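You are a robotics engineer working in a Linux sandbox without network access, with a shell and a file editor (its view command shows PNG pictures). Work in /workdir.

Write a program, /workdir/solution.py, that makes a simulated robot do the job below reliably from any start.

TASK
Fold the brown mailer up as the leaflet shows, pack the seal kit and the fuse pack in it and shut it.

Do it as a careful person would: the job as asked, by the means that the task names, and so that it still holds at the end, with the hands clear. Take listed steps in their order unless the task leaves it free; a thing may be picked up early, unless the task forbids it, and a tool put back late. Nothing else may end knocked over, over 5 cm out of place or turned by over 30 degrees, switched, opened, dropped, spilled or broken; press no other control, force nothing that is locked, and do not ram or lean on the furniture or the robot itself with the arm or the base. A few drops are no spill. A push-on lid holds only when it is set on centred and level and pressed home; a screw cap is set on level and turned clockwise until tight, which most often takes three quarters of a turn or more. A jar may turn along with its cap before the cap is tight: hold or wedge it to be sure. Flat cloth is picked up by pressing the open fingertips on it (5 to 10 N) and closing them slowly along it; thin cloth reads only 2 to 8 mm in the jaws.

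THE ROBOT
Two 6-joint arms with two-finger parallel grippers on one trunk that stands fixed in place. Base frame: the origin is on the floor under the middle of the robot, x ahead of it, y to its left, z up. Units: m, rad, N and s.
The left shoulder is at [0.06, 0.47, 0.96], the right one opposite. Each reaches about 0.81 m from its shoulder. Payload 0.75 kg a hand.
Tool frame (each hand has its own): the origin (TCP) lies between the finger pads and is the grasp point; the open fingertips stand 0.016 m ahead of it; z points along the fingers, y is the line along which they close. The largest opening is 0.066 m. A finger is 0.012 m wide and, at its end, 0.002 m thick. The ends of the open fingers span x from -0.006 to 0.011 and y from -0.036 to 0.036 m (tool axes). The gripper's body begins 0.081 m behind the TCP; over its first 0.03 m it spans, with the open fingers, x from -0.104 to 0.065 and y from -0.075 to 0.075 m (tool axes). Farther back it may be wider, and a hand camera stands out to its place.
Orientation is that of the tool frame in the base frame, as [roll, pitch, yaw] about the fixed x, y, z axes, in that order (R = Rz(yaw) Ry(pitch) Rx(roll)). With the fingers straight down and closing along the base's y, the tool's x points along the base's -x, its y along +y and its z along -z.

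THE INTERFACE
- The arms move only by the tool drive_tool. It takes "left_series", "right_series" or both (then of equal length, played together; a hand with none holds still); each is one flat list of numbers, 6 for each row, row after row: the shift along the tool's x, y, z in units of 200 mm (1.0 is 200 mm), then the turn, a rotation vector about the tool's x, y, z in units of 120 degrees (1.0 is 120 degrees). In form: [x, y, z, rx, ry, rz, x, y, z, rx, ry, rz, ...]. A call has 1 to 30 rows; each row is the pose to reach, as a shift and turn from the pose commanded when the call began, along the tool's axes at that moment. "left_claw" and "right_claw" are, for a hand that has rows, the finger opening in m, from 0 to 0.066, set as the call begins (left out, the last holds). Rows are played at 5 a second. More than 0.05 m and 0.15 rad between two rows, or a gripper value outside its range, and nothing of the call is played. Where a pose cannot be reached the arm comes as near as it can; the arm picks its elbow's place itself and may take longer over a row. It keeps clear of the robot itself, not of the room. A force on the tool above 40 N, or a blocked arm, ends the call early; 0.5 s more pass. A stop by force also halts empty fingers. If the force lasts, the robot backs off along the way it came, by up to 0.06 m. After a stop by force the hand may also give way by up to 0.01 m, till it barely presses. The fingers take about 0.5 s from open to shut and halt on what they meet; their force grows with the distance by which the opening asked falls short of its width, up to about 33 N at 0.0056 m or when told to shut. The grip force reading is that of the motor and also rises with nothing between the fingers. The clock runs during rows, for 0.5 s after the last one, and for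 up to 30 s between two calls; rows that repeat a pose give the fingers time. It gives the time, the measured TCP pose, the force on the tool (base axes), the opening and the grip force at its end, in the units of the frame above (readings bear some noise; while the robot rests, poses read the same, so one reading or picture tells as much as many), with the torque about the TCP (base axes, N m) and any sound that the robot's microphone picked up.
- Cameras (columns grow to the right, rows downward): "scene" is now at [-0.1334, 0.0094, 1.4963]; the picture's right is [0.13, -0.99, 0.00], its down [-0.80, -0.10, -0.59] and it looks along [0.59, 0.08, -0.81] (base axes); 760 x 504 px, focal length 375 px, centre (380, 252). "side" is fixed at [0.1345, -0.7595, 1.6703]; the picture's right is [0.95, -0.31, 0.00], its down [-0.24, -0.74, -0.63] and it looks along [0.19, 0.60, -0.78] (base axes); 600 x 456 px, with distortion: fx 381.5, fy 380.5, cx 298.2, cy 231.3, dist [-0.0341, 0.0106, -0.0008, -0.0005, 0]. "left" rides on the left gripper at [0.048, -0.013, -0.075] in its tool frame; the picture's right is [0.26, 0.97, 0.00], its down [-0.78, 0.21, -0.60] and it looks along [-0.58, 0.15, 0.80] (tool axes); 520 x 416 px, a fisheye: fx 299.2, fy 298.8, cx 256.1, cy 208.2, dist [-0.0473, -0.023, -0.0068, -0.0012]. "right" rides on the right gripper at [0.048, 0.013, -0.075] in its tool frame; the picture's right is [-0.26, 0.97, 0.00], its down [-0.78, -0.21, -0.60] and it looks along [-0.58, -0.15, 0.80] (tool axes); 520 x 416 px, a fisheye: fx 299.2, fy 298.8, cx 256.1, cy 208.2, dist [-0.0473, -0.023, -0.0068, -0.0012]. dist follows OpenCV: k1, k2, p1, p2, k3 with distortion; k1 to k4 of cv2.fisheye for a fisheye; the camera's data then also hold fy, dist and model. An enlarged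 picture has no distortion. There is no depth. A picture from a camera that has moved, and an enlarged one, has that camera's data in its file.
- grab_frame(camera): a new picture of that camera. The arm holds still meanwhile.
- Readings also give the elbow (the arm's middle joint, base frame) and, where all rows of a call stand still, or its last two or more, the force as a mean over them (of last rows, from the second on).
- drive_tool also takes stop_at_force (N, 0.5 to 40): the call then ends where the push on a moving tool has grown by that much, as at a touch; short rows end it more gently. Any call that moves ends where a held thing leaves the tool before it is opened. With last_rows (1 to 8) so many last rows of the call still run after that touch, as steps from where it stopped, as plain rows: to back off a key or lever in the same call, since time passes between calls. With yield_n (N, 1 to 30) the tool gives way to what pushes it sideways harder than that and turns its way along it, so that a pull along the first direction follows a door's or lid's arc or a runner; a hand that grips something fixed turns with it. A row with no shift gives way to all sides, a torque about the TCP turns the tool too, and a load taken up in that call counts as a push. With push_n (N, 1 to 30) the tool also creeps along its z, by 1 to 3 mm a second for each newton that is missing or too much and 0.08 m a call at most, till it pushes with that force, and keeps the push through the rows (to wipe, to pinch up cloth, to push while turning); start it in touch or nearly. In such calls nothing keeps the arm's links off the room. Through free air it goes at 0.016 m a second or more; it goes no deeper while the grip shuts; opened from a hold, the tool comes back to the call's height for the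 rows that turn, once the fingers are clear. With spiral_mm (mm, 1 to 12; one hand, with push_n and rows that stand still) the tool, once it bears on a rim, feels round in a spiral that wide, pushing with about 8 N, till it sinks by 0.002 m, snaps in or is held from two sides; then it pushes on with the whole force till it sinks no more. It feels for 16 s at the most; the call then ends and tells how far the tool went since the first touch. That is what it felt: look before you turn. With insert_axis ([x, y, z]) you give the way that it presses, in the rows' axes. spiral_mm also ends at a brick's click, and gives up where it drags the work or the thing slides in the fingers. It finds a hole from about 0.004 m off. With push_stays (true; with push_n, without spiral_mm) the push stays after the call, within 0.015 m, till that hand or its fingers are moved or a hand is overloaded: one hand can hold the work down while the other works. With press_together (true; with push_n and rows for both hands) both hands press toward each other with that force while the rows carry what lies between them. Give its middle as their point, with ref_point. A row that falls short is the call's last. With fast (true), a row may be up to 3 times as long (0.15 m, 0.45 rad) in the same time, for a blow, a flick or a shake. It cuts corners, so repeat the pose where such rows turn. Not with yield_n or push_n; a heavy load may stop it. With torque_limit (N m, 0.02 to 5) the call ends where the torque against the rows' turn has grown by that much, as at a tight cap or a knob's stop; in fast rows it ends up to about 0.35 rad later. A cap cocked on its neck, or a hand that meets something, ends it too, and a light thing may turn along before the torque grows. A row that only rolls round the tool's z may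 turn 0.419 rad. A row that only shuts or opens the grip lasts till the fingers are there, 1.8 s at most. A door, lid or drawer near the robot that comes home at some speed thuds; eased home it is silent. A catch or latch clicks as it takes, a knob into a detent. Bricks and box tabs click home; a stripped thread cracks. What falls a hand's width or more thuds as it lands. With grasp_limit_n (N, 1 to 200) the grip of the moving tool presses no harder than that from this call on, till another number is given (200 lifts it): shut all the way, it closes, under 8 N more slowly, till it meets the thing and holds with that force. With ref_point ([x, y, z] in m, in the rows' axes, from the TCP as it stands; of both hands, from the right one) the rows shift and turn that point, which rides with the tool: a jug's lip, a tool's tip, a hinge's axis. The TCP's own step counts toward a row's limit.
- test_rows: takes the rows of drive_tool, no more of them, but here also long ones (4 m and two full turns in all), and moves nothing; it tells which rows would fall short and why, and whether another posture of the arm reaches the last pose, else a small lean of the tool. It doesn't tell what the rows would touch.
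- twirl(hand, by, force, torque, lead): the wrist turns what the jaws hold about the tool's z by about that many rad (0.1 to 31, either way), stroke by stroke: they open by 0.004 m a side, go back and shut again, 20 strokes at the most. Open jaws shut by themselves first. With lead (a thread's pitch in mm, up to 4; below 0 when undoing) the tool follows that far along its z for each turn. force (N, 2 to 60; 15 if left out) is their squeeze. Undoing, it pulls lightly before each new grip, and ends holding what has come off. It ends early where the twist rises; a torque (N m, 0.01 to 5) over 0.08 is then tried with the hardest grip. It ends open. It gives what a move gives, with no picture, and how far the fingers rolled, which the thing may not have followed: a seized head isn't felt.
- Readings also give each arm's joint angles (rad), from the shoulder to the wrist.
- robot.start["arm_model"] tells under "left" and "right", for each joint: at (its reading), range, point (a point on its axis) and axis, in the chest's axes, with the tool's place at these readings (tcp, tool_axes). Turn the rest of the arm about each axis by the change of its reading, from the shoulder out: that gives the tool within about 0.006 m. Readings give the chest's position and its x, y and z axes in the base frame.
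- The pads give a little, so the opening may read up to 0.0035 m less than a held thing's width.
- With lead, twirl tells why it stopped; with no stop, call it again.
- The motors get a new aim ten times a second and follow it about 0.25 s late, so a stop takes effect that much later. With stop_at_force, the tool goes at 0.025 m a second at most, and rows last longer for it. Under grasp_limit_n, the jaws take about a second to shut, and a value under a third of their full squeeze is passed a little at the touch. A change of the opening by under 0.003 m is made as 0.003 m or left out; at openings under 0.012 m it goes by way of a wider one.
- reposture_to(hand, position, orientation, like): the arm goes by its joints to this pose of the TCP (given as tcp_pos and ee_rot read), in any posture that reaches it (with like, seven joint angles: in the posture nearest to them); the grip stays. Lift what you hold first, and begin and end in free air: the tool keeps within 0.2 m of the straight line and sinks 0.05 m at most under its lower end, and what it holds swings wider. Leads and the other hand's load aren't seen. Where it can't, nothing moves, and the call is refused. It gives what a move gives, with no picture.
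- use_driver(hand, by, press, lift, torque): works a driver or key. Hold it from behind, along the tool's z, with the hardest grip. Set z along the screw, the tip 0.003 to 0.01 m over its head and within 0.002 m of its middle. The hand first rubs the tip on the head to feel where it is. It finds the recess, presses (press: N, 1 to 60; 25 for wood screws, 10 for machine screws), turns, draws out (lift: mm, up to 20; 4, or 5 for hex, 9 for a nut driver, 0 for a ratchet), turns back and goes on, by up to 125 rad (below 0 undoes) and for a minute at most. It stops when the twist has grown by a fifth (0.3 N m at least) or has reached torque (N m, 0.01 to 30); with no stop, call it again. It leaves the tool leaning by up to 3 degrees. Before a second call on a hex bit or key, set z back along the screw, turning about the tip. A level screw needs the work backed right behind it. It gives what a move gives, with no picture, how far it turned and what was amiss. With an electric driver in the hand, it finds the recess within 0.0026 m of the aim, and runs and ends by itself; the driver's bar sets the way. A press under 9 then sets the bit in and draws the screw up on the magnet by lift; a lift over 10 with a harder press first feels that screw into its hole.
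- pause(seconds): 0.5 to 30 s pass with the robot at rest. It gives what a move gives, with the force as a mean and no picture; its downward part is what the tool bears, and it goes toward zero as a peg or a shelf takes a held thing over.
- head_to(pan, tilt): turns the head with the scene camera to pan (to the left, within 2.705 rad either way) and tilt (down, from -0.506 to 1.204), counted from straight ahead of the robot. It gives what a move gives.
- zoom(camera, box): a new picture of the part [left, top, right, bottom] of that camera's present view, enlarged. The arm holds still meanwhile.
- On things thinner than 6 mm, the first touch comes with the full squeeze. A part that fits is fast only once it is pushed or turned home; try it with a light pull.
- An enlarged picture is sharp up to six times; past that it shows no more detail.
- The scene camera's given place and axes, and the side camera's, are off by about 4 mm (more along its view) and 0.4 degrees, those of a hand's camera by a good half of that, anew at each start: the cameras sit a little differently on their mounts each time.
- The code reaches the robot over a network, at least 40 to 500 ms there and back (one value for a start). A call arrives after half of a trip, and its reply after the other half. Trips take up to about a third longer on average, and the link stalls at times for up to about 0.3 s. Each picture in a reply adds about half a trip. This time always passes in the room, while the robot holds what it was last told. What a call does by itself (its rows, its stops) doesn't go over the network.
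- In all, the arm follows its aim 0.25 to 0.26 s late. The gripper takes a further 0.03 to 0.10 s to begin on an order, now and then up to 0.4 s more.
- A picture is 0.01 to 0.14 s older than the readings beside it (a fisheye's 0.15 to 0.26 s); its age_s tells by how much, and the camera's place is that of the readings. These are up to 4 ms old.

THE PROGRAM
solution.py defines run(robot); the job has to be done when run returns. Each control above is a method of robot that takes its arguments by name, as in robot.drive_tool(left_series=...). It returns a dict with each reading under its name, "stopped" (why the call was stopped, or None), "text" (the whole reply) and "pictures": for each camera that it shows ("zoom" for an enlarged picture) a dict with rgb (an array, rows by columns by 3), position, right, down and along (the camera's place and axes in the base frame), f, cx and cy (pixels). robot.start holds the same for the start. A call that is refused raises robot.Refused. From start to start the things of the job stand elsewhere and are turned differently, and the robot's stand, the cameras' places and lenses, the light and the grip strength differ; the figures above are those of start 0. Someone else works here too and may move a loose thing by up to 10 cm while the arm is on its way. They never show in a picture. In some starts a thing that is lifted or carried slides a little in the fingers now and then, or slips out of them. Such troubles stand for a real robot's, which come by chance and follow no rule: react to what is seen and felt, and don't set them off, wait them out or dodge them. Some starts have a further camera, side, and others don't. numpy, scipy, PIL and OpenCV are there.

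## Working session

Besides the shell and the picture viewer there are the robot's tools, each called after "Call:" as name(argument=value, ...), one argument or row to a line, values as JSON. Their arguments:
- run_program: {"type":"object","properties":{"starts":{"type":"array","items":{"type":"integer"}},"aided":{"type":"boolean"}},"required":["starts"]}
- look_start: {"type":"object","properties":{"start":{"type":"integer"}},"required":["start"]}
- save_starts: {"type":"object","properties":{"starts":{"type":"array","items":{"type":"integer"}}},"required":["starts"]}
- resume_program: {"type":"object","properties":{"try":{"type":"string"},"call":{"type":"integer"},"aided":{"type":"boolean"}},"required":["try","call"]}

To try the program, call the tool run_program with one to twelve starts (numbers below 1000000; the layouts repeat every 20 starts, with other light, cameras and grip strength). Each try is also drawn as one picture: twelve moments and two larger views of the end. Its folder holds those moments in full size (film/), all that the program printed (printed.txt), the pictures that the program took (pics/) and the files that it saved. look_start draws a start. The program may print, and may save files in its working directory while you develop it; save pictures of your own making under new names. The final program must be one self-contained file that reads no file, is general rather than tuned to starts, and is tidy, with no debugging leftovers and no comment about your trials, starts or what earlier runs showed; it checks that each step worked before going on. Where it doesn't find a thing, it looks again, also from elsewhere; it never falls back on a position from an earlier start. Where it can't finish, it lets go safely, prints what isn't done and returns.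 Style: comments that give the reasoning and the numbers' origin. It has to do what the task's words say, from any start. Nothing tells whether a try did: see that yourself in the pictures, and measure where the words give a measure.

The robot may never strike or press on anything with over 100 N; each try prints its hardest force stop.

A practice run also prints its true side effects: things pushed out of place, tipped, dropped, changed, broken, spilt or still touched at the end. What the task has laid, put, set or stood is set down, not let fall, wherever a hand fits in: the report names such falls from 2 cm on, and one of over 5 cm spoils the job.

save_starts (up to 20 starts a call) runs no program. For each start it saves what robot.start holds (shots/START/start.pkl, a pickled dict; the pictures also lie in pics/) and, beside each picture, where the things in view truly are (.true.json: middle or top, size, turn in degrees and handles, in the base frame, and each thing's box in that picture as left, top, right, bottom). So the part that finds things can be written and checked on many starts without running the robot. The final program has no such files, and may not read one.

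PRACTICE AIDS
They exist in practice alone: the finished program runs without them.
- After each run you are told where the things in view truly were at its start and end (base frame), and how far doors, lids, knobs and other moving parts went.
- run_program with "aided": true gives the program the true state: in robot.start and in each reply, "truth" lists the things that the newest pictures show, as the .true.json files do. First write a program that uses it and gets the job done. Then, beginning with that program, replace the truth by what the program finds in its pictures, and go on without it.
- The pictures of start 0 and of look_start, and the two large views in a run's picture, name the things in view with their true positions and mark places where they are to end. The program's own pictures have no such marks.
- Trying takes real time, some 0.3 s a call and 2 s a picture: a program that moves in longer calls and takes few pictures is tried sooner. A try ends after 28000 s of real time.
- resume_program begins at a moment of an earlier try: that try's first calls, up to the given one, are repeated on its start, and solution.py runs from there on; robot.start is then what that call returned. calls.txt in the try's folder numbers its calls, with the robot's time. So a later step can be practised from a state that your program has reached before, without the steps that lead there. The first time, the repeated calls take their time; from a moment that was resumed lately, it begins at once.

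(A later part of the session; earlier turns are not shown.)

```bash
cd /workdir && cat src/g_lid.py over.py real.py
```

```text
    def grasp_pose(self, hand, item):
        """Jaws across the carton, the tips halfway down its sides."""
        turn = (SIDE[hand] * item['yaw'] + 60) % 180 - 60
        p = np.array([item['x'], item['y'], TABLE + 8])
        return p, self.within_reach(hand, p, rot(Z, SIDE[hand] * turn) @ DOWN), SIDE[hand] * turn

    def pack(self, hand='left'):
        name = {'left': 'seal kit', 'right': 'fuse pack'}[hand]
        level = THICK + 19 * (hand == 'right')
        self.look('item')
        p, R, turn = self.grasp_pose(hand, self.items[name])
        R = rot(R[:, 1], 10) @ R
        self.go(hand, (p + 90 * Z, R), (p + 25 * Z, R), swing=[0], claw=OPEN, speed=180)
        self.go(hand, (p, R), speed=40)
        self.arms.grip(hand, 0, grasp_limit_n=10)
        self.look('gripped')
        R2 = rot(Z, self.state['yaw'] + 90 * SIDE[hand] - turn) @ R
        q = self.at(hand, (1, 0, level + 8), DOWN)[0]
        beside = self.at(hand, (0, 190, 90), DOWN)[0]
        self.go(hand, (p + 15 * Z, R), (p + 82 * Z, R), (beside, R2), (np.r_[q[:2], beside[2]], R2), (q + 8 * Z, R2), speed=100)
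        self.go(hand, (q, R2, -2 * Z), speed=12)
        self.look('set')
        self.arms.grip(hand, self.arms[hand].width + 9, grasp_limit_n=200)
        self.go(hand, (np.r_[q[:2], beside[2]], R2), (self.at(hand, (-20, 260, 110), DOWN)[0], R2), speed=150)
        self.look('packed')

    def on_wing(self, hand, lid, wing, slant, splay, out=0, push=0, shut=0):
        fold = nearward(lid, rot(Z, wing))
        A = fold @ outward(slant, nearward(-splay, ALONG))
        return self.at(hand, on_lid(lid, 83, WING) + fold @ (38 * Y) - out * A[:, 2], A, force=-push * fold[:, 0] - nearward(lid, shut * X))

    def fold_wings(self):
        def both(*ways, **options):
            self.arms.move({hand: [self.on_wing(hand, *way) for way in ways] for hand in SIDE}, **options)

        lid = self.state['lid'] + self.state['back'] - 90
        both((lid, 0, 25, -8, 50), (lid, 0, 25, -8), swing=[0], claws={hand: 36 for hand in SIDE}, speed=150)
        both((lid, 0, 25, -8), claws={hand: 0 for hand in SIDE})
        self.look('pinched')
        both((-8, 0, 8, -4), *[(5, a, 3, a / 6.5, 0, spring('left wing', a) / 38, 0.5) for a in steps(20, 96, 20)], speed=50)
        self.look('folded')
        both(*[(a, 96, 2, 15, 0, 2.4, 1) for a in steps(15, 55, 10)], (54, 89, 2, 10, 0, 0, 0.5), speed=50)
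        self.look('in')

    def leave_wing(self, hand):
        self.arms.grip(hand, 26)
        self.tell('opened')
        p, R, _ = self.on_wing(hand, 54, 89, 2, 5, 40)
        self.go(hand, (p, R), speed=60)
        self.tell('drawn')
        self.go(hand, (p + [0, 110 * SIDE[hand], 10], nearward(-20, R)), speed=90)
        self.look('out')

    def shut(self, hand='left', most=112):
        holder = OTHER[hand]
        most = float(most)

        def to(lid, tuck, out=0, shut=0):
            A = nearward(lid + tuck, rot(Z, -tuck / 9) @ outward(100 + tuck / 8, ACROSS))
            return self.at(hand, on_lid(lid, LID, 70) + nearward(lid + min(tuck, 105), 25 * Z) - out * A[:, 2], A, force=-nearward(lid, shut * X))

        self.leave_wing(hand)
        lid = self.state['lid'] + self.state['back'] - 90
        self.go(hand, self.at(hand, (-40, 200, 130), outward(40, DOWN)), to(lid, 0, 90), to(lid, 0), swing=[0, 1], claw=40, speed=150)
        self.arms.grip(hand, 0)
        self.look('pinched')
        self.leave_wing(holder)
        stop = self.at(holder, (WALL + 16, 0, 44), outward(35, DOWN))[:2]
        self.go(holder, self.at(holder, (60, 200, 110), outward(35, DOWN)), self.at(holder, (95, 60, 90), outward(35, DOWN)), (stop[0] + 12 * X, stop[1]), stop, swing=[0], claw=0, speed=150)
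        self.look('held')
        self.go(hand, *[to(52, a) for a in steps(15, most, 20)], speed=60)
        self.look('over')
        self.go(hand, to(58, most, 0, 1), speed=30)
        self.look('near')
        self.go(hand, to(65, most, 0, 1.5), to(73, most - 4, 0, 2), speed=30)
        self.look('entered')
        self.go(hand, to(73, 100, 0, 1), speed=30)
        self.arms.grip(hand, 12)
        self.go(hand, to(73, 100, 50), (to(73, 100, 70)[0] + 60 * Z, to(73, 100)[1]), speed=60)
        self.look('let')

        def top(lid, up=0, push=0):
            return self.at(hand, on_lid(lid, 98, 10, -2 - up), outward(15, ACROSS), force=-push * Z)

        self.go(holder, (stop[0] + 12 * X, stop[1]), self.at(holder, (95, 60, 90), outward(35, DOWN)), self.at(holder, (60, 220, 110), outward(35, DOWN)))
        self.go(hand, top(62, 35), claw=0, swing=[0])
        self.go(hand, top(70, 3), top(80, 0, 2), top(90, 0, 3), top(90, 0, 6), speed=30, dwell=10)
        self.look('pressed')
        self.go(hand, top(90, 60), self.at(hand, (0, 240, 130), outward(15, ACROSS)))
        self.look('shut')
# ---- dev overlay: truth instead of vision
LONG={'front':'front wall','back':'back wall','lid':'lid','tuck':'tuck flap'}
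for s_ in SIDE:
    for a_,b_ in(('front ear',)*2,('back ear',)*2,('wing','lid wing'),('outer','outer wall'),('top','wall top'),('inner','inner wall')): LONG[s_+' '+a_]=s_+' '+b_
TR={}; LAST={}
def remember(r):
    TR.update({t['name'].replace('brown mailer ',''):t for t in r.get('truth',[])}); LAST['n']=LAST.get('n',-1)+1; LAST['t']=r.get('time',LAST.get('t'))
    if r.get('stopped'): print('STOP',LAST['n'],r['stopped'][:90])
    for k in r:
        if 'reach' in k or 'body' in k or 'sound' in k or 'heard' in k: print('  >',LAST['n'],k,str(r[k])[:100])
    return r
class Spy:
    def __init__(s,robot): s.r=robot; s.start=remember(robot.start); s.Refused=robot.Refused
    def __getattr__(s,n): return lambda **k:remember(getattr(s.r,n)(**k))
def true_state():
    m=TR['brown mailer']; psi=m['yaw']+90
    if 'left outer wall' in TR and 'right outer wall' in TR:
        d=np.array(TR['left outer wall']['pivot'])-TR['right outer wall']['pivot']; psi+=np.clip(np.degrees(np.arctan2(-d[0],d[1]))-psi,-.5,.5)
    return dict(x=m['centre'][0]*1000,y=m['centre'][1]*1000,yaw=psi,**{n:TR.get(l,{}).get('now',89. if n in('back','front') and TR.get('left outer wall',{}).get('now',0)>80 else 0.) for n,l in LONG.items()})
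def brief(st): return '%.0f %.0f %.1f | '%(st['x'],st['y'],st['yaw'])+' '.join('%s=%.0f'%(''.join(w[0] for w in n.split()) if ' ' in n else n,st[n]) for n in LONG if abs(st[n]-LAST.get('st',{}).get(n,0))>1.5)
def tell(s,tag):
    st=true_state(); print(LAST['n'],'%.0fs'%LAST['t'],tag,brief(st),'tilt %s'%TR['brown mailer']['tilt'] if TR['brown mailer']['tilt'] else '','w',*[round(s.arms[h].width) for h in SIDE],'e',*[round(np.linalg.norm(s.arms[h].pose()[0]-s.arms[h].aim()[0])) for h in SIDE])
    LAST['st']={n:st[n] if abs(st[n]-LAST.get('st',{}).get(n,0))>1.5 else LAST.get('st',{}).get(n,0) for n in LONG}
def look(s,tag=''):
    tell(s,tag); s.state=true_state(); s.items={n:dict(x=TR[n]['centre'][0]*1000,y=TR[n]['centre'][1]*1000,yaw=TR[n]['yaw']) for n in('seal kit','fuse pack') if n in TR}
    if tag in('set','packed'): print('   ',[(TR[n]['centre'],TR[n]['yaw'],TR[n].get('tilt')) for n in s.items])
Job.look=look; Job.tell=tell

def trace(j,shift=-33):
    go=j.go
    def go2(hand,*a,**k):
        go(hand,*a,**k); e=j.arms[hand].pose()[0]-j.arms[hand].aim()[0]; print('   ',LAST['n'],hand,j.tip(hand,shift).round(1),'e',e.round(1),brief(true_state()))
    j.go=go2
Job.trace=trace
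np.set_printoptions(suppress=True)

LOG=[]; note0=Arms.note
def note(s,reply):
    note0(s,reply); LOG.extend(np.r_[LAST['n'],SIDE[h],a.goal,a.sense,a.force,a.command,a.reading] for h,a in s.arm.items()); return reply
Arms.note=note
"""real.py steps... : build solution.py for an aided run"""
import sys,glob
src=''.join(open(f).read() for f in sorted(glob.glob('src/*.py')))+open('over.py').read()
stay=[a[5:].split(':') for a in sys.argv if a.startswith('stay=')]; sys.argv=[a for a in sys.argv if not a.startswith('stay=')]
if stay:
    import numpy as np
    L=np.load(glob.glob(f'runs/{stay[0][0]}*/**/log.npy',recursive=True)[0]); src+='\nSTAY=%r\n'%L[L[:,0]==int(stay[0][1])].tolist()
    print('resume at call',len(open(glob.glob(f'runs/{stay[0][0]}*/calls.txt')[0]).readlines())-int(L[-1,0])+int(stay[0][1]),'(less trailing pictures)')
else: src+='\nSTAY=[]\n'
src+='''
KNOWN={343:([-3.3,-17.6,26.1,-28.9,-57.5,6.6],[0.7,0.1,-3.7,0.1,3.1,2.8]),329:([15.1,5.6,-6.4,-35.5,23.4,3.8],[-13.6,-8.2,4.9,46.5,5.3,-27])}
def run(robot):
    j=Job(Spy(robot)); j.look('begin')
    for h,o in zip(SIDE,KNOWN[343]): j.arms[h].offset=np.array(o)/1000
    j.arms['left'].offset[1]+=0.003
    j.robot.head_to(pan=0.,tilt=0.95)
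    for h,r in zip(SIDE,np.array(STAY)): a=j.arms[h]; a.goal,a.sense,a.force,a.command=r[2:8],r[8:14],r[14:17],r[17:23]
    for h in SIDE if not STAY else ():
        p,R=j.arms[h].pose()
        if p[2]<830 and abs(p[1])<150:
            j.arms.grip(h,max(j.arms[h].width+12,20)); j.go(h,(p+(850-p[2])*Z,R))
        j.arms.reposture(h,np.array([380,300.*SIDE[h],920]),rot(Z,-150*SIDE[h])@DOWN)
    def pic(): j.robot.zoom(camera='scene',box=[265,145,495,297])
    def side(): j.robot.zoom(camera='side',box=[190,100,400,260])
    def shoot(*tags):
        def look2(tag=''):
            if tag in tags: pic()
            look(j,tag)
        j.look=look2
    try:
'''+''.join('        %s\n'%a for x in sys.argv[1:] for a in (open(x).read().splitlines() if x.endswith('.py') else [x]))+'''    except Failed as e: print('FAILED',e)
    finally: LOG.append(np.r_[LAST['n'],np.zeros(28)]); np.save('log.npy',np.array(LOG))
'''
open('solution.py','w').write(src)
```

```bash
cd /workdir && cat sim.py loc.py setst.py dev.py fit0.py err.py att.py last.sh
```

```text
"""Local stand-in for the robot (my own rough model)."""
import sys,json,glob,pickle,time,mujoco,os
for f in('a_base','b_arm','c_mailer'): exec(open(f'/workdir/src/{f}.py').read())
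LONG={'front':'front wall','back':'back wall','lid':'lid','tuck':'tuck flap'}
for s_ in SIDE:
    for a_,b_ in(('front ear',)*2,('back ear',)*2,('wing','lid wing'),('outer','outer wall'),('top','wall top'),('inner','inner wall')): LONG[s_+' '+a_]=s_+' '+b_
V=lambda v:' '.join('%.6g'%x for x in np.ravel(v)); M=lambda v:V(np.array(v,float)/1000)
ITEMS={'seal kit':(125,52,19),'fuse pack':(110,48,18)}
def layout(st):
    T={}
    for f in glob.glob(f'/workdir/shots/{st%20}/pics/*.true.json'):
        for t in json.load(open(f))['things']: T.setdefault(t['name'],t)
    return T
def build(st,P):
    T=layout(st); m=T['brown mailer']; psi=m['yaw']+90; meshes=[]
    def mesh(pts): meshes.append(f'<mesh name="m{len(meshes)}" vertex="{M(pts)}"/>'); return f'm{len(meshes)-1}'
    def panel(n):
        par,way,cr,o=PANELS[n]; area=cv2.contourArea(o.astype(np.float32))
        c=f'name="{n}" mass="{area*0.5e-6}" friction="{P["card"]}" contype="2" conaffinity="3" rgba=".85 .65 .42 1"'
        g=f'<geom type="box" pos="{M([*o.mean(0),THICK/2])}" size="{M([*np.abs(o-o.mean(0)).min(0),THICK/2])}" {c}/>' if len(o)==4 else f'<geom type="mesh" mesh="{mesh([[*p,z] for p in o for z in(0,THICK)])}" {c}/>'
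        k=P['k']*np.linalg.norm(o[0]-o[-1])/1000
        j=f'<joint name="{n}" pos="{M(way*cr+Z*THICK/2)}" axis="{V(np.cross(way,Z))}" stiffness="{k}" damping="{k*0.02}" armature="3e-5" frictionloss="{k*0.105}" solimpfriction="0.99 0.99 0.001" solreffriction="0.005 1" range="-90 {110 if n[-3:] in ("top","ner") else 175}" solreflimit="0.005 1" solimplimit="0.99 0.998 0.001"/>' if par else '<freejoint name="floor"/>'
        pos='' if par else f'pos="{m["centre"][0]} {m["centre"][1]} 0.74" euler="0 0 {psi}"'
        return f'<body name="{n}" {pos}>{j}{g}'+''.join(panel(c) for c in PANELS if PANELS[c][0]==n)+'</body>'
    def arm(h):
        K=STIFFNESS/1000; J=lambda i,ax:f'<joint name="{h}{i}" axis="{ax}" damping="{K[i]*0.1}" armature="{K[i]*0.002}" frictionloss="{K[i]*FRICTION[i]}" solimpfriction="0.99 0.99 0.001" solreffriction="0.005 1"/>'
        ct='contype="4" conaffinity="11"' if h=='left' else 'contype="8" conaffinity="7"'
        G=lambda n,x:f'<geom name="{h}:{n}" {x} {ct} mass="0.05" friction="{P["finger"]}" rgba=".2 .2 .22 1"/>'
        box=lambda n,lo,hi:G(n,f'gap="{P["near"]/1000}" type="box" pos="{M((np.array(lo)+hi)/2+[0,0,HAND])}" size="{M((np.array(hi)-lo)/2)}"')
        fing=''.join(f'<body gravcomp="1"><joint name="{h}f{s}" type="slide" axis="0 {s} 0" damping="60" armature="0.2"/>'+G(f'finger{s}',f'type="mesh" condim="4" priority="1" solref="0.012 1" solimp="0.98 0.998 0.001" mesh="{mesh([[x*w,s*y,HAND-d] for d,w,ys in((0.1,6,(0.6,2)),(4,7,(0.6,3.5)),(63,28,(10,26)),(88,20,(10,26))) for x in(1,-1) for y in ys])}"')+''.join(G(f'finger{s}{x}{d}',f'type="sphere" size="0.001" pos="{M([x*5,s*0.9,HAND-d])}" priority="1"').replace('mass="0.05"','mass="0"') for x in(1,-1) for d in(1,4))+'</body>' for s in(1,-1))
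        hand=box('rail',(-30,-75,-116),(25,75,-91))+box('motor',(-25,-25,-200),(25,25,-116))+box('d405',(-115,-22,-151),(-60,22,-106))+box('mount',(-60,-15,-151),(-25,15,-125))+box('fish',(40,-13*SIDE[h]-11,-110),(65,-13*SIDE[h]+11,-86))
        return f'''<body pos="{M(shoulder(h))}" gravcomp="1">{J(0,"0 0 1")}{J(1,"0 1 0")}{G("upper",f'type="box" pos="0.01 0 .16" size=".03 .035 .16"')}
<body pos="{M([UPPER_X,0,UPPER_Z])}" gravcomp="1">{J(2,"0 1 0")}{J(3,"0 0 1")}{G("fore",'type="box" pos="0 0 .15" size=".022 .035 .16"')}
<body pos="0 0 .3" gravcomp="1">{J(4,"0 1 0")}{J(5,"0 0 1")}{hand}{fing}</body></body></body>'''
    lf=[max(.6,m['centre'][0]+.305)+.045,m['centre'][1]+.07,.872]
    items=''.join(f'<body name="{n}" pos="{T[n]["centre"][0]} {T[n]["centre"][1]} {0.74+s[2]/2000}" euler="0 0 {T[n]["yaw"]}"><freejoint name="{n}"/><geom name="{n}" type="box" size="{M(np.array(s)/2)}" mass="0.04" friction="0.5" contype="1" conaffinity="3" rgba="{c} 1"/></body>' for (n,s),c in zip(ITEMS.items(),('.15 .35 .7','.95 .75 .15')))
    body=panel('floor')+arm('left')+arm('right')
    act=''.join(f'<position joint="{h}{i}" kp="{STIFFNESS[i]/1000}"/>' for h in SIDE for i in range(6))+''.join(f'<position joint="{h}f{s}" kp="11800" forcerange="-{P["grip"]} {P["grip"]}"/>' for h in SIDE for s in(1,-1))
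    return f'''<mujoco><option timestep="0.002" integrator="implicitfast" cone="elliptic" impratio="10" iterations="30" tolerance="1e-7"><flag multiccd="enable"/></option>
<default><geom solref="0.005 1" solimp="0.99 0.998 0.001"/></default><asset>{''.join(meshes)}</asset><worldbody>
<geom name="table" type="plane" pos="0.5 0 0.74" size=".39 .6 .1" friction="{P['table']}" contype="1" conaffinity="3" rgba=".33 .3 .3 1"/>
<geom name="deck" type="box" pos="0 0 0.823" size=".18 .6 .01" contype="1" conaffinity="3" rgba=".28 .27 .27 1"/>
<geom name="leaflet" type="box" pos="{V(lf)}" xyaxes="{V(rot(Y,18)[:,:2].T)}" size=".002 .21 .139" contype="1" conaffinity="3" rgba="1 .95 .88 1"/>
{items}{body}</worldbody><equality>{''.join(f'<joint joint1="{h}f1" joint2="{h}f-1" solref="0.005 1" solimp="0.99 0.99 0.001"/>' for h in SIDE)}</equality><actuator>{act}</actuator></mujoco>'''
class Sim:
    class Refused(Exception): pass
    def __init__(s,st,**P):
        s.P=P={'card':.5,'finger':.6,'table':.55,'k':1.,'set':1.,'grip':30,'off':0,'near':6,**P}; s.m=m=mujoco.MjModel.from_xml_string(build(st,P)); s.d=d=mujoco.MjData(m)
        real=pickle.load(open(f'/workdir/shots/{st%20}/start.pkl','rb')); s.rng=np.random.default_rng(st)
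        s.ix={h:[m.joint(f'{h}{i}').qposadr[0] for i in range(6)] for h in SIDE}; s.names=[n for n in PANELS if n!='floor']; s.hx=[m.joint(n).qposadr[0] for n in s.names]
        s.off={h:s.rng.normal(size=6)*[.015,.015,.015,.04,.04,.04]*P['off'] for h in SIDE}
        s.qc={h:Arm(h,real).reading for h in SIDE}; s.claw={h:.033 for h in SIDE}; s.n=0; s.film=[]; s.locked=set(); s.touch={}; s.view=None
        for i,h in enumerate(SIDE):
            d.qpos[s.ix[h]]=s.qc[h]+s.off[h]; d.ctrl[6*i:6*i+6]=s.target(h)
            for k in(1,-1): d.joint(f'{h}f{k}').qpos=.033
        d.ctrl[12:]=.033; s.gn=[m.geom(i).name for i in range(m.ngeom)]; s.faces={}; s.run(0.2); s.start=s.out()
        s.cam=dict(position=np.array([-0.1356,0,1.4944]),along=np.array([np.cos(.95),0,-np.sin(.95)]),right=np.array([0,-1.,0]),f=375.,cx=380.,cy=252.); s.cam['down']=np.cross(s.cam['along'],s.cam['right'])
    def save(s): return dict(qpos=s.d.qpos.copy(),ctrl=s.d.ctrl.copy(),spring=s.m.qpos_spring.copy(),stiff=s.m.jnt_stiffness.copy(),t=s.d.time,o=(dict(s.qc),dict(s.claw),s.n,set(s.locked)))
    def load(s,z): s.d.qpos[:]=z['qpos']; s.d.ctrl[:]=z['ctrl']; s.m.qpos_spring[:]=z['spring']; s.m.jnt_stiffness[:]=z['stiff']; s.d.time=z['t']; s.qc,s.claw,s.n,s.locked=z['o']; mujoco.mj_forward(s.m,s.d); s.start=s.out()
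    def target(s,h):
        q=s.qc[h]; tip,R,A,O=chain(h,q); return q-SAG*np.cross(A,O[3]+100*R[:,2]-O)[:,2]+s.off[h]
    def run(s,T):
        m,d=s.m,s.d; c0=d.ctrl[:12].copy(); c1=np.r_[s.target('left'),s.target('right')]; n=max(1,int(round(T/0.04))); cl=np.repeat([s.claw['left'],s.claw['right']],2); Fs=[]
        for i in range(n):
            d.ctrl[:12]=c0+(c1-c0)*(i+1)/n; d.ctrl[12:]+=np.clip(cl-d.ctrl[12:],-.0027,.0027)
            if i>20 and abs(d.qvel).max()<0.05: d.time+=0.04
            else: mujoco.mj_step(m,d,20)
            if i>=n-5: Fs.append(s.forces())
            a=np.degrees(d.qpos[s.hx]); r=np.degrees(m.qpos_spring[s.hx]); e=a-r; sg=np.sign(e); f=s.P['set']
            for e0,c,rate in((20.3,.55*f,1),(13.7,.6*f,.008)):
                r=r+rate*sg*np.maximum(0,abs(a-r)-e0-(1/c-1)*abs(r))*c
            m.qpos_spring[s.hx]=np.radians(r)
        for h in SIDE:
            b=d.body(h+' inner'); f=d.body('floor'); p=f.xmat.reshape(3,3).T@(b.xpos+b.xmat.reshape(3,3)@[0,.229*SIDE[h],.0014]-f.xpos)*1000
            if h not in s.locked and abs(p[1]*SIDE[h]-91.8)<1.8 and p[2]<7 and d.joint(h+' inner').qpos>1:
                s.locked.add(h); print('   click',h)
                for k in(' outer',' top',' inner'): j=m.joint(h+k); m.qpos_spring[j.qposadr]=np.pi/2; j.stiffness=3
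        F={h:np.median([f[h] for f in Fs],0) for h in SIDE}
        s.F=F
        if s.view: s.film.append((s.n+1,d.qpos.copy()))
        return max(np.linalg.norm(f) for f in F.values())
    def forces(s):
        m,d=s.m,s.d
        F={h:np.zeros(3) for h in SIDE}; w=np.zeros(6)
        for i in range(d.ncon):
            c=d.contact[i]; a,b=s.gn[c.geom1],s.gn[c.geom2]
            if ':' in a+b or {a,b}&{'leaflet','deck'} or({a,b}&set(ITEMS) and not {a,b}<={'table','floor',*ITEMS}):
                mujoco.mj_contactForce(m,d,i,w); f=c.frame.reshape(3,3).T@w[:3]
                for g,k in((a,-1),(b,1)):
                    if ':' in g: F[g.split(':')[0]]+=k*f
                if 'finger' not in a+b or {a,b}&{'leaflet','deck'}: s.touch[a+'/'+b]=max(s.touch.get(a+'/'+b,-99),round(float(w[0]),1) if w[0]>0 else -round(float(c.dist)*1000))
        return F
    def state(s):
        f=s.d.body('floor'); R=f.xmat.reshape(3,3)
        return dict(x=f.xpos[0]*1000,y=f.xpos[1]*1000,yaw=np.degrees(np.arctan2(R[1,0],R[0,0])),**dict(zip(s.names,np.degrees(s.d.qpos[s.hx]))))
    def out(s,stopped=None,pics={}):
        d=s.d; r={'stopped':stopped,'pictures':pics,'time':d.time,'text':''}; s.n+=1
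        if s.touch: print('   touch',s.n,' '.join('%s=%s'%(k.replace('left','L').replace('right','R'),'%gN'%v if v>0 else '%gmm'%-v) for k,v in s.touch.items())); s.touch={}
        for h in SIDE:
            q=d.qpos[s.ix[h]]-s.off[h]; p,R=chain(h,q)[:2]; g=-SIDE[h]
            r[h+'_tcp_pos']=(p-TIP*R[:,2])/1000; r[h+'_ee_rot']=Rotation.from_matrix(R).as_euler('xyz'); r[h+'_joint angles']=np.insert(q*[g,1,1,g,1,g],2,0); r[h+'_gripper_width']=max(0,2*d.joint(h+'f1').qpos[0])
        T=[]
        for n,b in(('brown mailer','floor'),*((k,k) for k in ITEMS)):
            R=d.body(b).xmat.reshape(3,3); T.append(dict(name=n,centre=d.body(b).xpos.round(3).tolist(),yaw=round(np.degrees(np.arctan2(R[1,0],R[0,0]))-90*(b=='floor'),1),tilt=round(np.degrees(np.arccos(min(1,R[2,2]))))))
        for n in s.names: T.append(dict(name='brown mailer '+LONG[n],now=round(float(np.degrees(d.joint(n).qpos[0])),1),pivot=d.joint(n).xanchor.round(3).tolist()))
        r['truth']=T; return r
    def drive_tool(s,**k):
        H=[h for h in SIDE if h+'_series' in k]; rows={}; warn=set(); lim=3 if k.get('fast') else 1
        for h in H:
            p0,R0=chain(h,s.qc[h])[:2]; p0=p0-TIP*R0[:,2]; pp,RR=p0,R0; q=s.qc[h]; rows[h]=[]
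            for r in np.reshape(k[h+'_series'],(-1,6)):
                p=p0+R0@r[:3]*200; R=R0@Rotation.from_rotvec(r[3:]*120,degrees=True).as_matrix(); q1=solve(h,p+TIP*R[:,2],R,q)
                if np.linalg.norm(p-pp)>50*lim or Rotation.from_matrix(RR.T@R).magnitude()>0.15*lim: raise s.Refused('row too long %.1f %.3f'%(np.linalg.norm(p-pp),Rotation.from_matrix(RR.T@R).magnitude()))
                if min((q1-Q_MIN).min(),(Q_MAX-q1).min())<0.12: warn.add(h+' limit q%d'%(1+np.argmin(np.minimum(q1-Q_MIN,Q_MAX-q1))))
                if q1[4]<0.2: warn.add(h+' singular')
                if abs(q1-q).max()>0.4: warn.add(h+' jump')
                pp,RR,q=p,R,q1; rows[h].append(q)
            assert len(rows[h])<=30
            if h+'_claw' in k: s.claw[h]=k[h+'_claw']/2 if k[h+'_claw']>0 else -0.002
        if warn: print('   WARN',s.n+1,warn)
        stop=None
        for i in range(len(rows[h])):
            for h in H: s.qc[h]=rows[h][i]
            F=s.run(0.2)
            if s.P.get('trace')==s.n+1: print('    ',i,*[f.round(1) for f in s.F.values()],*['%s=%.0f'%kv for kv in s.state().items() if abs(kv[1])>2])
            if F>35:
                stop='force'; print('   STOP',s.n+1,'row',i,{h:f.round() for h,f in s.F.items()})
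                for h in SIDE: s.qc[h]=s.d.qpos[s.ix[h]]-s.off[h]
                break
        s.run(0.8); return s.out(stop)
    def reposture_to(s,hand,position,orientation,like=None):
        R=Rotation.from_euler('xyz',orientation).as_matrix(); q=solve(hand,np.array(position)*1000+TIP*R[:,2],R); q0=s.qc[hand]
        for t in np.linspace(0,1,8): s.qc[hand]=q0+(q-q0)*t; s.run(0.2)
        s.run(0.8); return s.out()
    def pause(s,seconds): s.run(seconds+0.3); return s.out()
    def head_to(s,pan,tilt): return s.out()
    def grab_frame(s,camera): s.d.time+=0.5; return s.out(pics={camera:dict(s.cam,rgb=s.render(s.cam,760,504))})
    def zoom(s,camera,box):
        l,t,r,b=box; k=min(760/(r-l),504/(b-t)); c=dict(s.cam,f=375*k,cx=(380-l)*k,cy=(252-t)*k); s.d.time+=0.5
        return s.out(pics={'zoom':dict(c,rgb=s.render(c,int((r-l)*k),int((b-t)*k)))})
    def polys(s,g):
        if g not in s.faces:
            from scipy.spatial import ConvexHull
            m=s.m; k=m.geom_dataid[g]
            P=m.mesh_vert[m.mesh_vertadr[k]:][:m.mesh_vertnum[k]].astype(float) if m.geom_type[g]==7 else np.array([[x,y,z] for x in(1,-1) for y in(1,-1) for z in((0,-1) if m.geom_type[g]==0 else(1,-1))])*m.geom_size[g]
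            F=[]
            for e in ConvexHull(P).equations:
                if any(n@e[:3]>0.9999 for _,n in F): continue
                Q=P[abs(P@e[:3]+e[3])<2e-5]; c=Q-Q.mean(0); a=c[0]; F.append((Q[np.argsort(np.arctan2(c@np.cross(e[:3],a),c@a))],e[:3]))
            s.faces[g]=F
        return s.faces[g]
    def render(s,c,W,H,lines=False):
        im=np.full((H,W,3),170,np.uint8); zb=np.zeros((H,W),np.float32); C=np.array([c['right'],c['down'],c['along']]); L=unit([-.3,.25,1])
        for g in range(s.m.ngeom):
            if s.m.geom_type[g]==2: continue
            if lines and s.gn[g].split(':')[-1] in('upper','leaflet','fore'): continue
            R=s.d.geom_xmat[g].reshape(3,3); t=C@(s.d.geom_xpos[g]-c['position'])
            for Q,n in s.polys(g):
                P=Q@(C@R).T+t; nc=C@R@n; k=nc@P[0]
                if k>=-1e-6: continue
                if P[:,2].min()<0.05:
                    O=[]
                    for a,b in zip(P,np.roll(P,-1,0)):
                        if a[2]>=.05: O.append(a)
                        if (a[2]<.05)!=(b[2]<.05): O.append(a+(b-a)*(.05-a[2])/(b[2]-a[2]))
                    if not O: continue
                    P=np.array(O)
                uv=P[:,:2]/P[:,2:]*c['f']+[c['cx']-.5,c['cy']-.5]; x0,y0=np.maximum(0,np.floor(uv.min(0))).astype(int); x1,y1=np.minimum([W,H],np.ceil(uv.max(0))+1).astype(int)
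                if x1<=x0 or y1<=y0: continue
                gx=np.arange(x0,x1,dtype=np.float32)[None]; gy=np.arange(y0,y1,dtype=np.float32)[:,None]; dist=None; mid=uv.mean(0)
                for a,b in zip(uv,np.roll(uv,-1,0)):
                    e=unit([a[1]-b[1],b[0]-a[0]]); e*=np.sign(e@(mid-a)); dd=float(e[0])*(gx-float(a[0]))+float(e[1])*(gy-float(a[1])); dist=dd if dist is None else np.minimum(dist,dd)
                iz=(float(nc[0]/k/c['f'])*(gx+.5-float(c['cx']))+float(nc[2]/k))+float(nc[1]/k/c['f'])*(gy+.5-float(c['cy'])); mk=(dist>0)&(iz>zb[y0:y1,x0:x1])
                col=s.m.geom_rgba[g,:3]*255*(0.62+0.38*(R@n)@L)*(2 if lines and ':' in s.gn[g] else 1)
                zb[y0:y1,x0:x1][mk]=iz[mk]; im[y0:y1,x0:x1][mk]=col
                if lines: im[y0:y1,x0:x1][mk&(dist<0.6)]=col*0.5
        return im if lines else cv2.GaussianBlur(im,(0,0),0.7)
    def sheet(s,out,az=180,el=30,at=(0,0,60),span=420,n=12,cols=4,calls=None,W=360,H=270):
        F=[f for f in s.film if not calls or calls[0]<=f[0]<=calls[1]]; q=s.d.qpos.copy(); ims=[]
        for i in np.linspace(0,len(F)-1,n).round().astype(int):
            s.d.qpos[:]=F[i][1]; mujoco.mj_kinematics(s.m,s.d); a=-np.array([cos(az)*cos(el),sin(az)*cos(el),sin(el)]); r=unit(np.cross(a,Z))
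            c=dict(position=s.d.body('floor').xpos+np.array(at)/1000-a*0.6,along=a,right=r,down=np.cross(a,r),f=W*600/span,cx=W/2,cy=H/2)
            im=s.render(c,W,H,True); cv2.putText(im,str(F[i][0]),(3,14),0,.5,(255,255,0)); ims.append(im)
        s.d.qpos[:]=q; mujoco.mj_kinematics(s.m,s.d); cv2.imwrite(out,np.vstack([np.hstack(ims[i:i+cols]) for i in range(0,n,cols)])[:,:,::-1])
"""loc.py start from_snapshot steps... [-v az,el,span,first,last,n,z] [k=v]"""
import sys,glob,pickle,time,traceback
from sim import Sim
import os; os.system('rm -f tmp/a.png'); A=sys.argv[1:]; st=int(A[0]); P={a.split('=')[0]:float(a.split('=')[1]) for a in A if '=' in a}; view=A[A.index('-v')+1] if '-v' in A else None
G={}; exec(''.join(open(f).read() for f in sorted(glob.glob('src/*.py')))+open('over.py').read(),G)
s=Sim(st,**P); s.view=view
if P.get('clear',1) and A[1]=='-':
    for n,y in(('seal kit',.4),('fuse pack',-.4)): s.d.joint(n).qpos[:2]=.5,y*1.15
if A[1]!='-': s.load(pickle.load(open(f'tmp/snap_{st}_{A[1]}.pkl','rb')))
s.n=0; j=G['Job'](G['Spy'](s)); j.look('begin'); t=time.time()
for h in j.arms.arm: j.arms[h].command=s.qc[h]
try:
    for a in A[2:]:
        if a=='-v': break
        if '=' in a: continue
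        f,*args=a.split(':'); getattr(j,f)(*args)
        if not set(P)-{'trace','near'}: pickle.dump(s.save(),open(f'tmp/snap_{st}_{a}.pkl','wb'))
except Exception: print(traceback.format_exc()[-300:])
print('real %.0fs'%(time.time()-t))
if view:
    v=[float(x) for x in view.split(',')]; s.sheet('tmp/a.png',v[0],v[1],(0,v[7] if len(v)>7 else 0,v[6] if len(v)>6 else 70),v[2],int(v[5]) if len(v)>5 else 12,calls=v[3:5] or None)
"""setst.py name x y yaw k=v ... : make a local snapshot with these rest angles"""
import sys,pickle
from sim import *
s=Sim(6); d=s.d; A=sys.argv
d.joint('floor').qpos[:]=[float(A[2])/1000,float(A[3])/1000,.74,cos(float(A[4])/2),0,0,sin(float(A[4])/2)]
short={(''.join(w[0] for w in n.split()) if ' ' in n else n):n for n in LONG}
for a in A[5:]:
    k,v=a.split('='); v=[float(x) for x in v.split('/')]; j=s.m.joint(short[k]); d.qpos[j.qposadr]=np.radians(v[0]); s.m.qpos_spring[j.qposadr]=np.radians(v[-1])
for n,y in(('seal kit',.4),('fuse pack',-.4)): d.joint(n).qpos[:2]=.5,y*1.15
for i,h in enumerate(SIDE): s.qc[h]=solve(h,np.array([380,300.*SIDE[h],920]),rot(Z,-150*SIDE[h])@DOWN); d.qpos[s.ix[h]]=s.qc[h]; d.ctrl[6*i:6*i+6]=s.target(h)
mujoco.mj_forward(s.m,d); s.run(0.04); s.run(2); print({k:round(v) for k,v in s.state().items() if abs(v)>1}); pickle.dump(s.save(),open(f'tmp/snap_6_{A[1]}.pkl','wb'))
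import numpy as np, cv2, json, pickle, glob
from scipy.spatial.transform import Rotation as Rot
from mont import mont
def load(path):
    path=path.replace('.png','').replace('.json','')
    p=json.load(open(path+'.json')); p['rgb']=cv2.imread(path+'.png')[:,:,::-1].copy(); return p
def project(p,P):
    P=np.asarray(P,float); d=P-np.array(p['position'])
    x=d@np.array(p['right']); y=d@np.array(p['down']); z=d@np.array(p['along'])
    m=p.get('model'); f=p['f']; fy=p.get('fy',f)
    if m=='fisheye':
        r=np.hypot(x,y)+1e-12; th=np.arctan2(r,z); k=p['dist']; t2=th*th
        td=th*(1+t2*(k[0]+t2*(k[1]+t2*(k[2]+t2*k[3])))); td=np.where(th>1.25,9,td); a=x/r*td; b=y/r*td
    else:
        a=x/z; b=y/z
        if m=='radial':
            k1,k2,p1,p2,k3=p['dist']; r2=a*a+b*b; g=1+r2*(k1+r2*(k2+r2*k3))
            a,b=a*g+2*p1*a*b+p2*(r2+2*a*a), b*g+p1*(r2+2*b*b)+2*p2*a*b
    return np.stack([p['cx']+f*a,p['cy']+fy*b],-1)
def ray(p,uv):
    uv=np.asarray(uv,float).reshape(-1,1,2); f=p['f']; K=np.array([[f,0,p['cx']],[0,p.get('fy',f),p['cy']],[0,0,1]])
    m=p.get('model')
    if m=='fisheye': n=cv2.fisheye.undistortPoints(uv,K,np.array(p['dist']))
    else: n=cv2.undistortPoints(uv,K,np.array(p.get('dist',[0,0,0,0,0]),float))
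    n=n.reshape(-1,2)
    d=n[:,:1]*np.array(p['right'])+n[:,1:]*np.array(p['down'])+np.array(p['along'])
    return d/np.linalg.norm(d,axis=1,keepdims=True)
def onz(p,uv,z):
    d=ray(p,uv); o=np.array(p['position']); return o+d*((z-o[2])/d[:,2:])
def rect(p,x0,x1,y0,y1,z,res,c=(0,0),yaw=0):
    X,Y=np.meshgrid(np.arange(x1,x0,-res),np.arange(y1,y0,-res),indexing='ij')
    cs,sn=np.cos(yaw),np.sin(yaw)
    P=np.stack([c[0]+cs*X-sn*Y,c[1]+sn*X+cs*Y,np.full_like(X,z)],-1)
    uv=project(p,P).astype(np.float32)
    return cv2.remap(p['rgb'],uv[...,0],uv[...,1],cv2.INTER_LINEAR)
def grid(im,x1,y1,res,step=0.05):
    im=im.copy(); H,W=im.shape[:2]
    for x in np.arange(np.floor(x1/step)*step,x1-H*res,-step):
        r=int(round((x1-x)/res)); cv2.line(im,(0,r),(W,r),(0,255,0),1); cv2.putText(im,'%.2f'%x,(0,r-2),0,0.4,(0,255,255))
    for y in np.arange(np.floor(y1/step)*step,y1-W*res,-step):
        c=int(round((y1-y)/res)); cv2.line(im,(c,0),(c,H),(0,255,0),1); cv2.putText(im,'%.2f'%y,(c+2,10),0,0.4,(0,255,255))
    return im
def save(f,im): cv2.imwrite(f,im[:,:,::-1] if im.ndim==3 else im)
from dev import *; from kin import *
np.set_printoptions(suppress=True,linewidth=200,precision=1)
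H=[(-111.5,0),(-114.5,7.5),(-122,10.5),(-122,95),(-120,95),(-117.5,125),(-104,150),(-66,150),(-62,146),None,(-60.5,150),(-60.5,161.3),(-56.5,161.3),(-53.5,229),(-42,229),None,(-19,229),(19,229),None,(42,229),(53.5,229),(56.5,161.3),(60.5,161.3),(60.5,150),None,(62,146),(66,150),(104,150),(117.5,125),(119,105),None,(130,106),(138,115),(148,124),(160,133),(173,140.5),(211,140.5),(229.5,87),(236.5,87),(236.5,81.5),(270.5,81.5),(279,80),(286,75),(291,68),(292.5,59.5),(292.5,0),None,(18.5,89),(18.5,93.5),None,(20,93.5),(41,93.5),None,(41,89),(20,89),None,(-41,93.5),(-20,93.5),None,(-20,89),(-41,89)]
PT=[];NM=[];slot=False
for a,b in zip(H,H[1:]):
    if a is None or b is None: continue
    a=np.array(a,float);b=np.array(b,float);L=np.linalg.norm(b-a);n=int(round(L/4))
    if L<5: continue
    t=(b-a)/L; nn=np.array([-t[1],t[0]])
    if 88<a[1]<94 and abs(a[0])<50: nn=-nn
    for k in range(n):
        p=a+(b-a)*(k+.5)/n
        for s in(1,-1): PT.append([p[0],s*p[1],3]);NM.append([nn[0],s*nn[1],0])
PT=np.array(PT)/1000;NM=np.array(NM)
def fit(pic,f,x,sig,widths=(25,15,8,5,3,3)):
    g=cv2.GaussianBlur(pic['rgb'].astype(np.float32).mean(2),(0,0),0.8); x=np.array(x,float);x0=x.copy()
    for w in widths:
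        uv=project(pic,f(x,PT)); T=np.cross(NM,[0,0,1]); t=project(pic,f(x,PT+T*1e-3))-uv; o=project(pic,f(x,PT+NM*1e-3))-uv
        n=np.c_[-t[:,1],t[:,0]]; n/=np.linalg.norm(n,axis=1)[:,None]+1e-9; n*=np.sign((n*o).sum(1))[:,None]
        s=np.arange(-w-1,w+1.01,0.5); S=(uv[:,None]+n[:,None]*s[None,:,None]-0.5).astype(np.float32)
        pr=cv2.remap(g,S[...,0],S[...,1],cv2.INTER_LINEAR,borderMode=cv2.BORDER_REPLICATE); d=pr[:,:-2]-pr[:,2:]
        k=np.clip(d.argmax(1),1,d.shape[1]-2); i=np.arange(len(k)); a,b,c=d[i,k-1],d[i,k],d[i,k+1]
        off=s[1:-1][k]+0.25*np.clip((a-c)/(a-2*b+c-1e-6),-2,2)
        Hh,W=g.shape; ok=(b>12)&(uv[:,0]>5)&(uv[:,1]>5)&(uv[:,0]<W-5)&(uv[:,1]<Hh-5)
        if pic.get('model')=='fisheye': ok&=np.hypot(uv[:,0]-pic['cx'],uv[:,1]-pic['cy'])<265
        tg=uv+n*off[:,None]
        for it in range(5):
            res=lambda x:((project(pic,f(x,PT[ok]))-tg[ok])*n[ok]).sum(1)
            r=res(x); J=np.array([(res(x+e*1e-5)-r)/1e-5 for e in np.eye(len(x))]).T
            wt=1/(1+(r/max(0.7,w/5))**2)**(1 if it<2 else 2); x-=np.linalg.solve(J.T@(J*wt[:,None])+np.diag(1/sig**2),J.T@(wt*r)+(x-x0)/sig**2)
    return x,(np.abs(r)<1).sum(),ok.sum(),np.median(np.abs(r))
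if __name__=='__main__':
 out={}
 for st in (6,14):
  D=pickle.load(open(f'runs/008_start{st}/log.pkl','rb'))
  T={t['name']:t for t in json.load(open(f'shots/{st}/pics/000_scene.true.json'))['things']}; m=T['brown mailer']; d=np.array(T['brown mailer left inner wall']['centre'])-m['centre']; psi=np.arctan2(-d[0],d[1])
  x0=[*m['centre'][:2],psi]; W=lambda x,P:P@Rz(x[2]).T+[x[0],x[1],0.74]
  x,*z=fit(D['zoom'],W,x0,np.array([.1,.1,.1])); print(st,'scene',(x-x0)*[1000,1000,57.3],z)
  for l in D['log']:
    if l['pic'] is None: continue
    h=l['h'];r=l['r']; Rm=Rot.from_euler('xyz',r[h+'_ee_rot']).as_matrix(); pm=r[h+'_tcp_pos']+0.016*Rm[:,2]
    f=lambda x,P:(W(x0,P)-pm-x[:3])@Rot.from_rotvec(x[3:]).as_matrix()+pm
    x,*z=fit(l['pic'],f,np.zeros(6),np.array([.01]*3+[.1]*3),(40,30,20,12,8,5,3,3)); q=ik(h,pm,Rm,joints(r,h)); J=fk(h,q,True)[2]
    out.setdefault((st,h),[]).append((q,x,z))
    print(h[0],'dp',x[:3]*1000,'dr',x[3:]*57.3,'dq',np.linalg.solve(J,x)*1000,'q',q,z[0],z[1],'%.2f'%z[2])
 pickle.dump(out,open('tmp/err.pkl','wb'))
from dev import *; from kin import *
np.set_printoptions(suppress=True,linewidth=200,precision=1)
out=pickle.load(open('tmp/err.pkl','rb'))
for (st,h),L in out.items():
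  for mode in ('off','flex','lash'):
    X=[];Y=[]
    for q,x,z in L:
        if z[2]>0.26: continue
        p,R,J,A,O=fk(h,q,True); C=np.zeros((6,6)); C[:3,:3]=R; C[3:,3:]=R
        c=p+R@[0.048,-0.013*SIDE[h],-0.091]; C[:3,3:]=np.cross(R.T,p-c).T
        g=-np.cross(A,O[3]+0.1*R[:,2]-0.015*R[:,0]-O)[:,2]
        M=np.zeros((6,3)); M[0,0]=M[1,1]=1; M[5,2]=1; M[:3,2]=np.cross([0,0,1],p-[0.33,0,0])
        X.append(np.c_[J,C,J*(g*10*np.array([0,.2,.3,1,1,1]) if mode=='flex' else np.tanh(g/0.005))*(mode!='off'),M]);Y.append(x)
    X=np.array(X);Y=np.array(Y); w=np.array([1/0.0007]*3+[1/0.004]*3)
    sig=np.array([0.02]*6+[0.003]*3+[0.005]*3+[0.01]*6+[0.0005,0.0005,0.003])
    Xw=(X*w[:,None]).reshape(-1,X.shape[2]); c=np.linalg.solve(Xw.T@Xw+np.diag(1/sig**2),Xw.T@(Y*w).ravel()); r=Y-X@c
    print(st,h,mode,'off',c[:6]*1000,'cam',c[6:12]*1000,'g',c[12:18]*1000,'rms',r.std(0)*1000)
import glob
exec(''.join(open(f).read() for f in sorted(glob.glob('/workdir/src/*.py'))))
np.set_printoptions(suppress=True,precision=2,linewidth=200)
def Q(p,A,x=410): return solve('left',np.array(p,float)+[x,0,TABLE],A)
def yaw(a): return rot(Z,a)@DOWN
#!/bin/bash
# last.sh cols width [first] [count] : montage of the newest run's pictures
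cd /workdir; date; D=${D:-$(ls -d runs/* | sort -V | tail -1)}; echo $D
python mont.py tmp/a.png ${1:-3} ${2:-520} $(ls $D/pics/*.png | grep -v /000_ | sort -V | tail -n +${3:-1} | head -${4:-24})
```

```bash
cd /workdir && sed -n '/def slide_blank/,/def raise_front/p' tmp/f_job_v1.py
```

```text
    def slide_blank(self):
        """Clamp the flat blank between two fingertips at the ends of its back ears, and slide it."""
        def clamp(state, gap, height, squeeze=0, load=0):
            way = {}
            for hand in SIDE:
                point = (78, 150 + gap, height)
                p, _, force = self.at(hand, point, DOWN, force=(0, -squeeze, -load), state=state)
                R = self.at(hand, point, outward(8, DOWN), state=dict(state, yaw=state['yaw'] / 2))[1]
                R = self.within_reach(hand, p - SIDE[hand] * R[:, 1] * OPEN / 2, R)
                way[hand] = p - SIDE[hand] * R[:, 1] * OPEN / 2, R, force
            return way

        def both(*ways, **options):
            self.arms.move({hand: [way[hand] for way in ways] for hand in SIDE}, **options)

        path = [{k: self.state[k] + t * (FIRST_PLACE[k] - self.state[k]) for k in FIRST_PLACE} for t in steps(0, 1, 0.34)]
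        both(clamp(path[0], 10, 80), clamp(path[0], 10, 7), swing=[0], claws={hand: OPEN for hand in SIDE}, speed=180)
        both(clamp(path[0], 8, 0, 0, 1), clamp(path[0], 0, 0, 3, 1), clamp(path[0], 0, 0, 7, 1), speed=12)
        both(*[clamp(here, -0.5, 7, 7) for here in path], speed=44)
        both(clamp(FIRST_PLACE, 0, 5, 3), clamp(FIRST_PLACE, 10, 5), clamp(FIRST_PLACE, 12, 50), speed=60)

    def fork(self, hand, wall, angle, width, out, r, push=0, state=None):
        """Jaws round a wall's end, one fingertip behind the card, so far out from the ear's crease."""
        way = WAY[wall]
        tilt = np.interp(angle, [14, 30, 50, 62], [42, 28, 14, 0])
        if out < 0:
            tilt -= np.interp(angle, [72, 92, 105, 125], [0, 20, 20, 14])
        rise = np.interp(angle, [10, 60, 100, 150], [0, 25, 25, 28] if wall == 'back' else [8, 43, 43, 46])
        fold, on_ear = rot(Y, -way * angle), max(out, 0)
        A = rot(Y, -way * min(angle, 104)) @ rot(Z, -way * rise) @ outward(90 - tilt, DOWN)
        point = fold @ [way * r, END + out - on_ear * (1 - cos(tilt)), on_ear * sin(tilt) - THICK / 2]
        force = fold[:, 2] * push - way * X * np.interp(angle, [110, 125], [0, 3])
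        return self.at(hand, point + [way * WALL, 0, THICK / 2], A, -width / 2, force, state)

    def slide(self):
        self.slide_blank()
        self.look('slid')

    def lift_wall(self, wall, hand='left'):
        way = WAY[wall]

        def fork(*args, **options):
            return self.fork(hand, wall, *args, **options)

        self.pry(hand, outward(7, DOWN), 1, (way * 80, END, 0), Y, 55, 35)
        self.look('pried')
        A = outward(48, DOWN)
        self.go(hand, self.at(hand, (way * 94, 175, 30), A, -20), self.at(hand, (way * 94, 160, 4), A, -20), claw=40, swing=[0])
        self.go(hand, self.at(hand, (way * 94, 140, 4), A, -20), self.at(hand, (way * 98, 122, 12), A, -20),
                fork(0, 40, 20, 42), speed=35)
        self.go(hand, fork(0, 14, 20, 42), claw=14)
        self.go(hand, fork(0, THICK, 20, 42))
        self.look('under')
        self.arms.grip(hand, 0)
        self.go(hand, *[fork(a, THICK, 20, 42, spring(wall, a) / 42) for a in (14, 30, 50, 62, 80, 95)], speed=60, dwell=5)
        self.look('raised')
        self.go(hand, fork(62, THICK, 20, 42, 1), fork(50, THICK, 20, 42))
        self.go(hand, fork(40, 14, 20, 48), fork(40, 14, -12, 48), fork(55, 14, -12, 48), claw=14, speed=60)

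    def overfold(self, wall, hand='left'):
        def fork(*args, **options):
            return self.fork(hand, wall, *args, **options)

        self.go(hand, fork(58, 14, -11, 53), claw=14)
        self.look('held')
        self.go(hand, *[fork(a, 14, -11, 53, spring(wall, a) / 50) for a in steps(62, 122, 10)], speed=60)
        self.look('past')
        self.go(hand, *[fork(a, 30, -13, 54, spring(wall, a) / 45) for a in steps(125, 140, 10)], fork(148, 30, -13, 54, 9), speed=40, claw=30)
        self.look('pushed')
        self.arms.wait(12)
        self.look('over')
        self.go(hand, *[fork(a, 30, -13, 52, (a - 80) / 15) for a in steps(140, 80, 15)], fork(80, 30, 85, 60))

    def raise_back(self, hand='left'):
        holder = OTHER[hand]
        self.hold_down(holder, -20, 40, outward(10, SLANT))
        self.lift_wall('back')
        self.go(hand, self.fork(hand, 'back', 62, THICK, -12, 48, 1))
        self.arms.grip(hand, 0)
        self.look('pinched')
        self.go(holder, *self.withdraw(holder, up=40), self.at(holder, (-45, 330, 90), nearward(35), state=WORK_PLACE), swing=[2], speed=200)
        self.go(hand, self.fork(hand, 'back', 62, THICK, -12, 48), self.fork(hand, 'back', 62, THICK, -12, 48, state=WORK_PLACE), speed=70)
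        self.look('moved')
        self.hold_down(holder, -48, -25, nearward(35))
        self.overfold('back')
        self.go(holder, *self.withdraw(holder, back=30, up=30))
        self.look('back')

    def raise_front(self, hand='left'):
```

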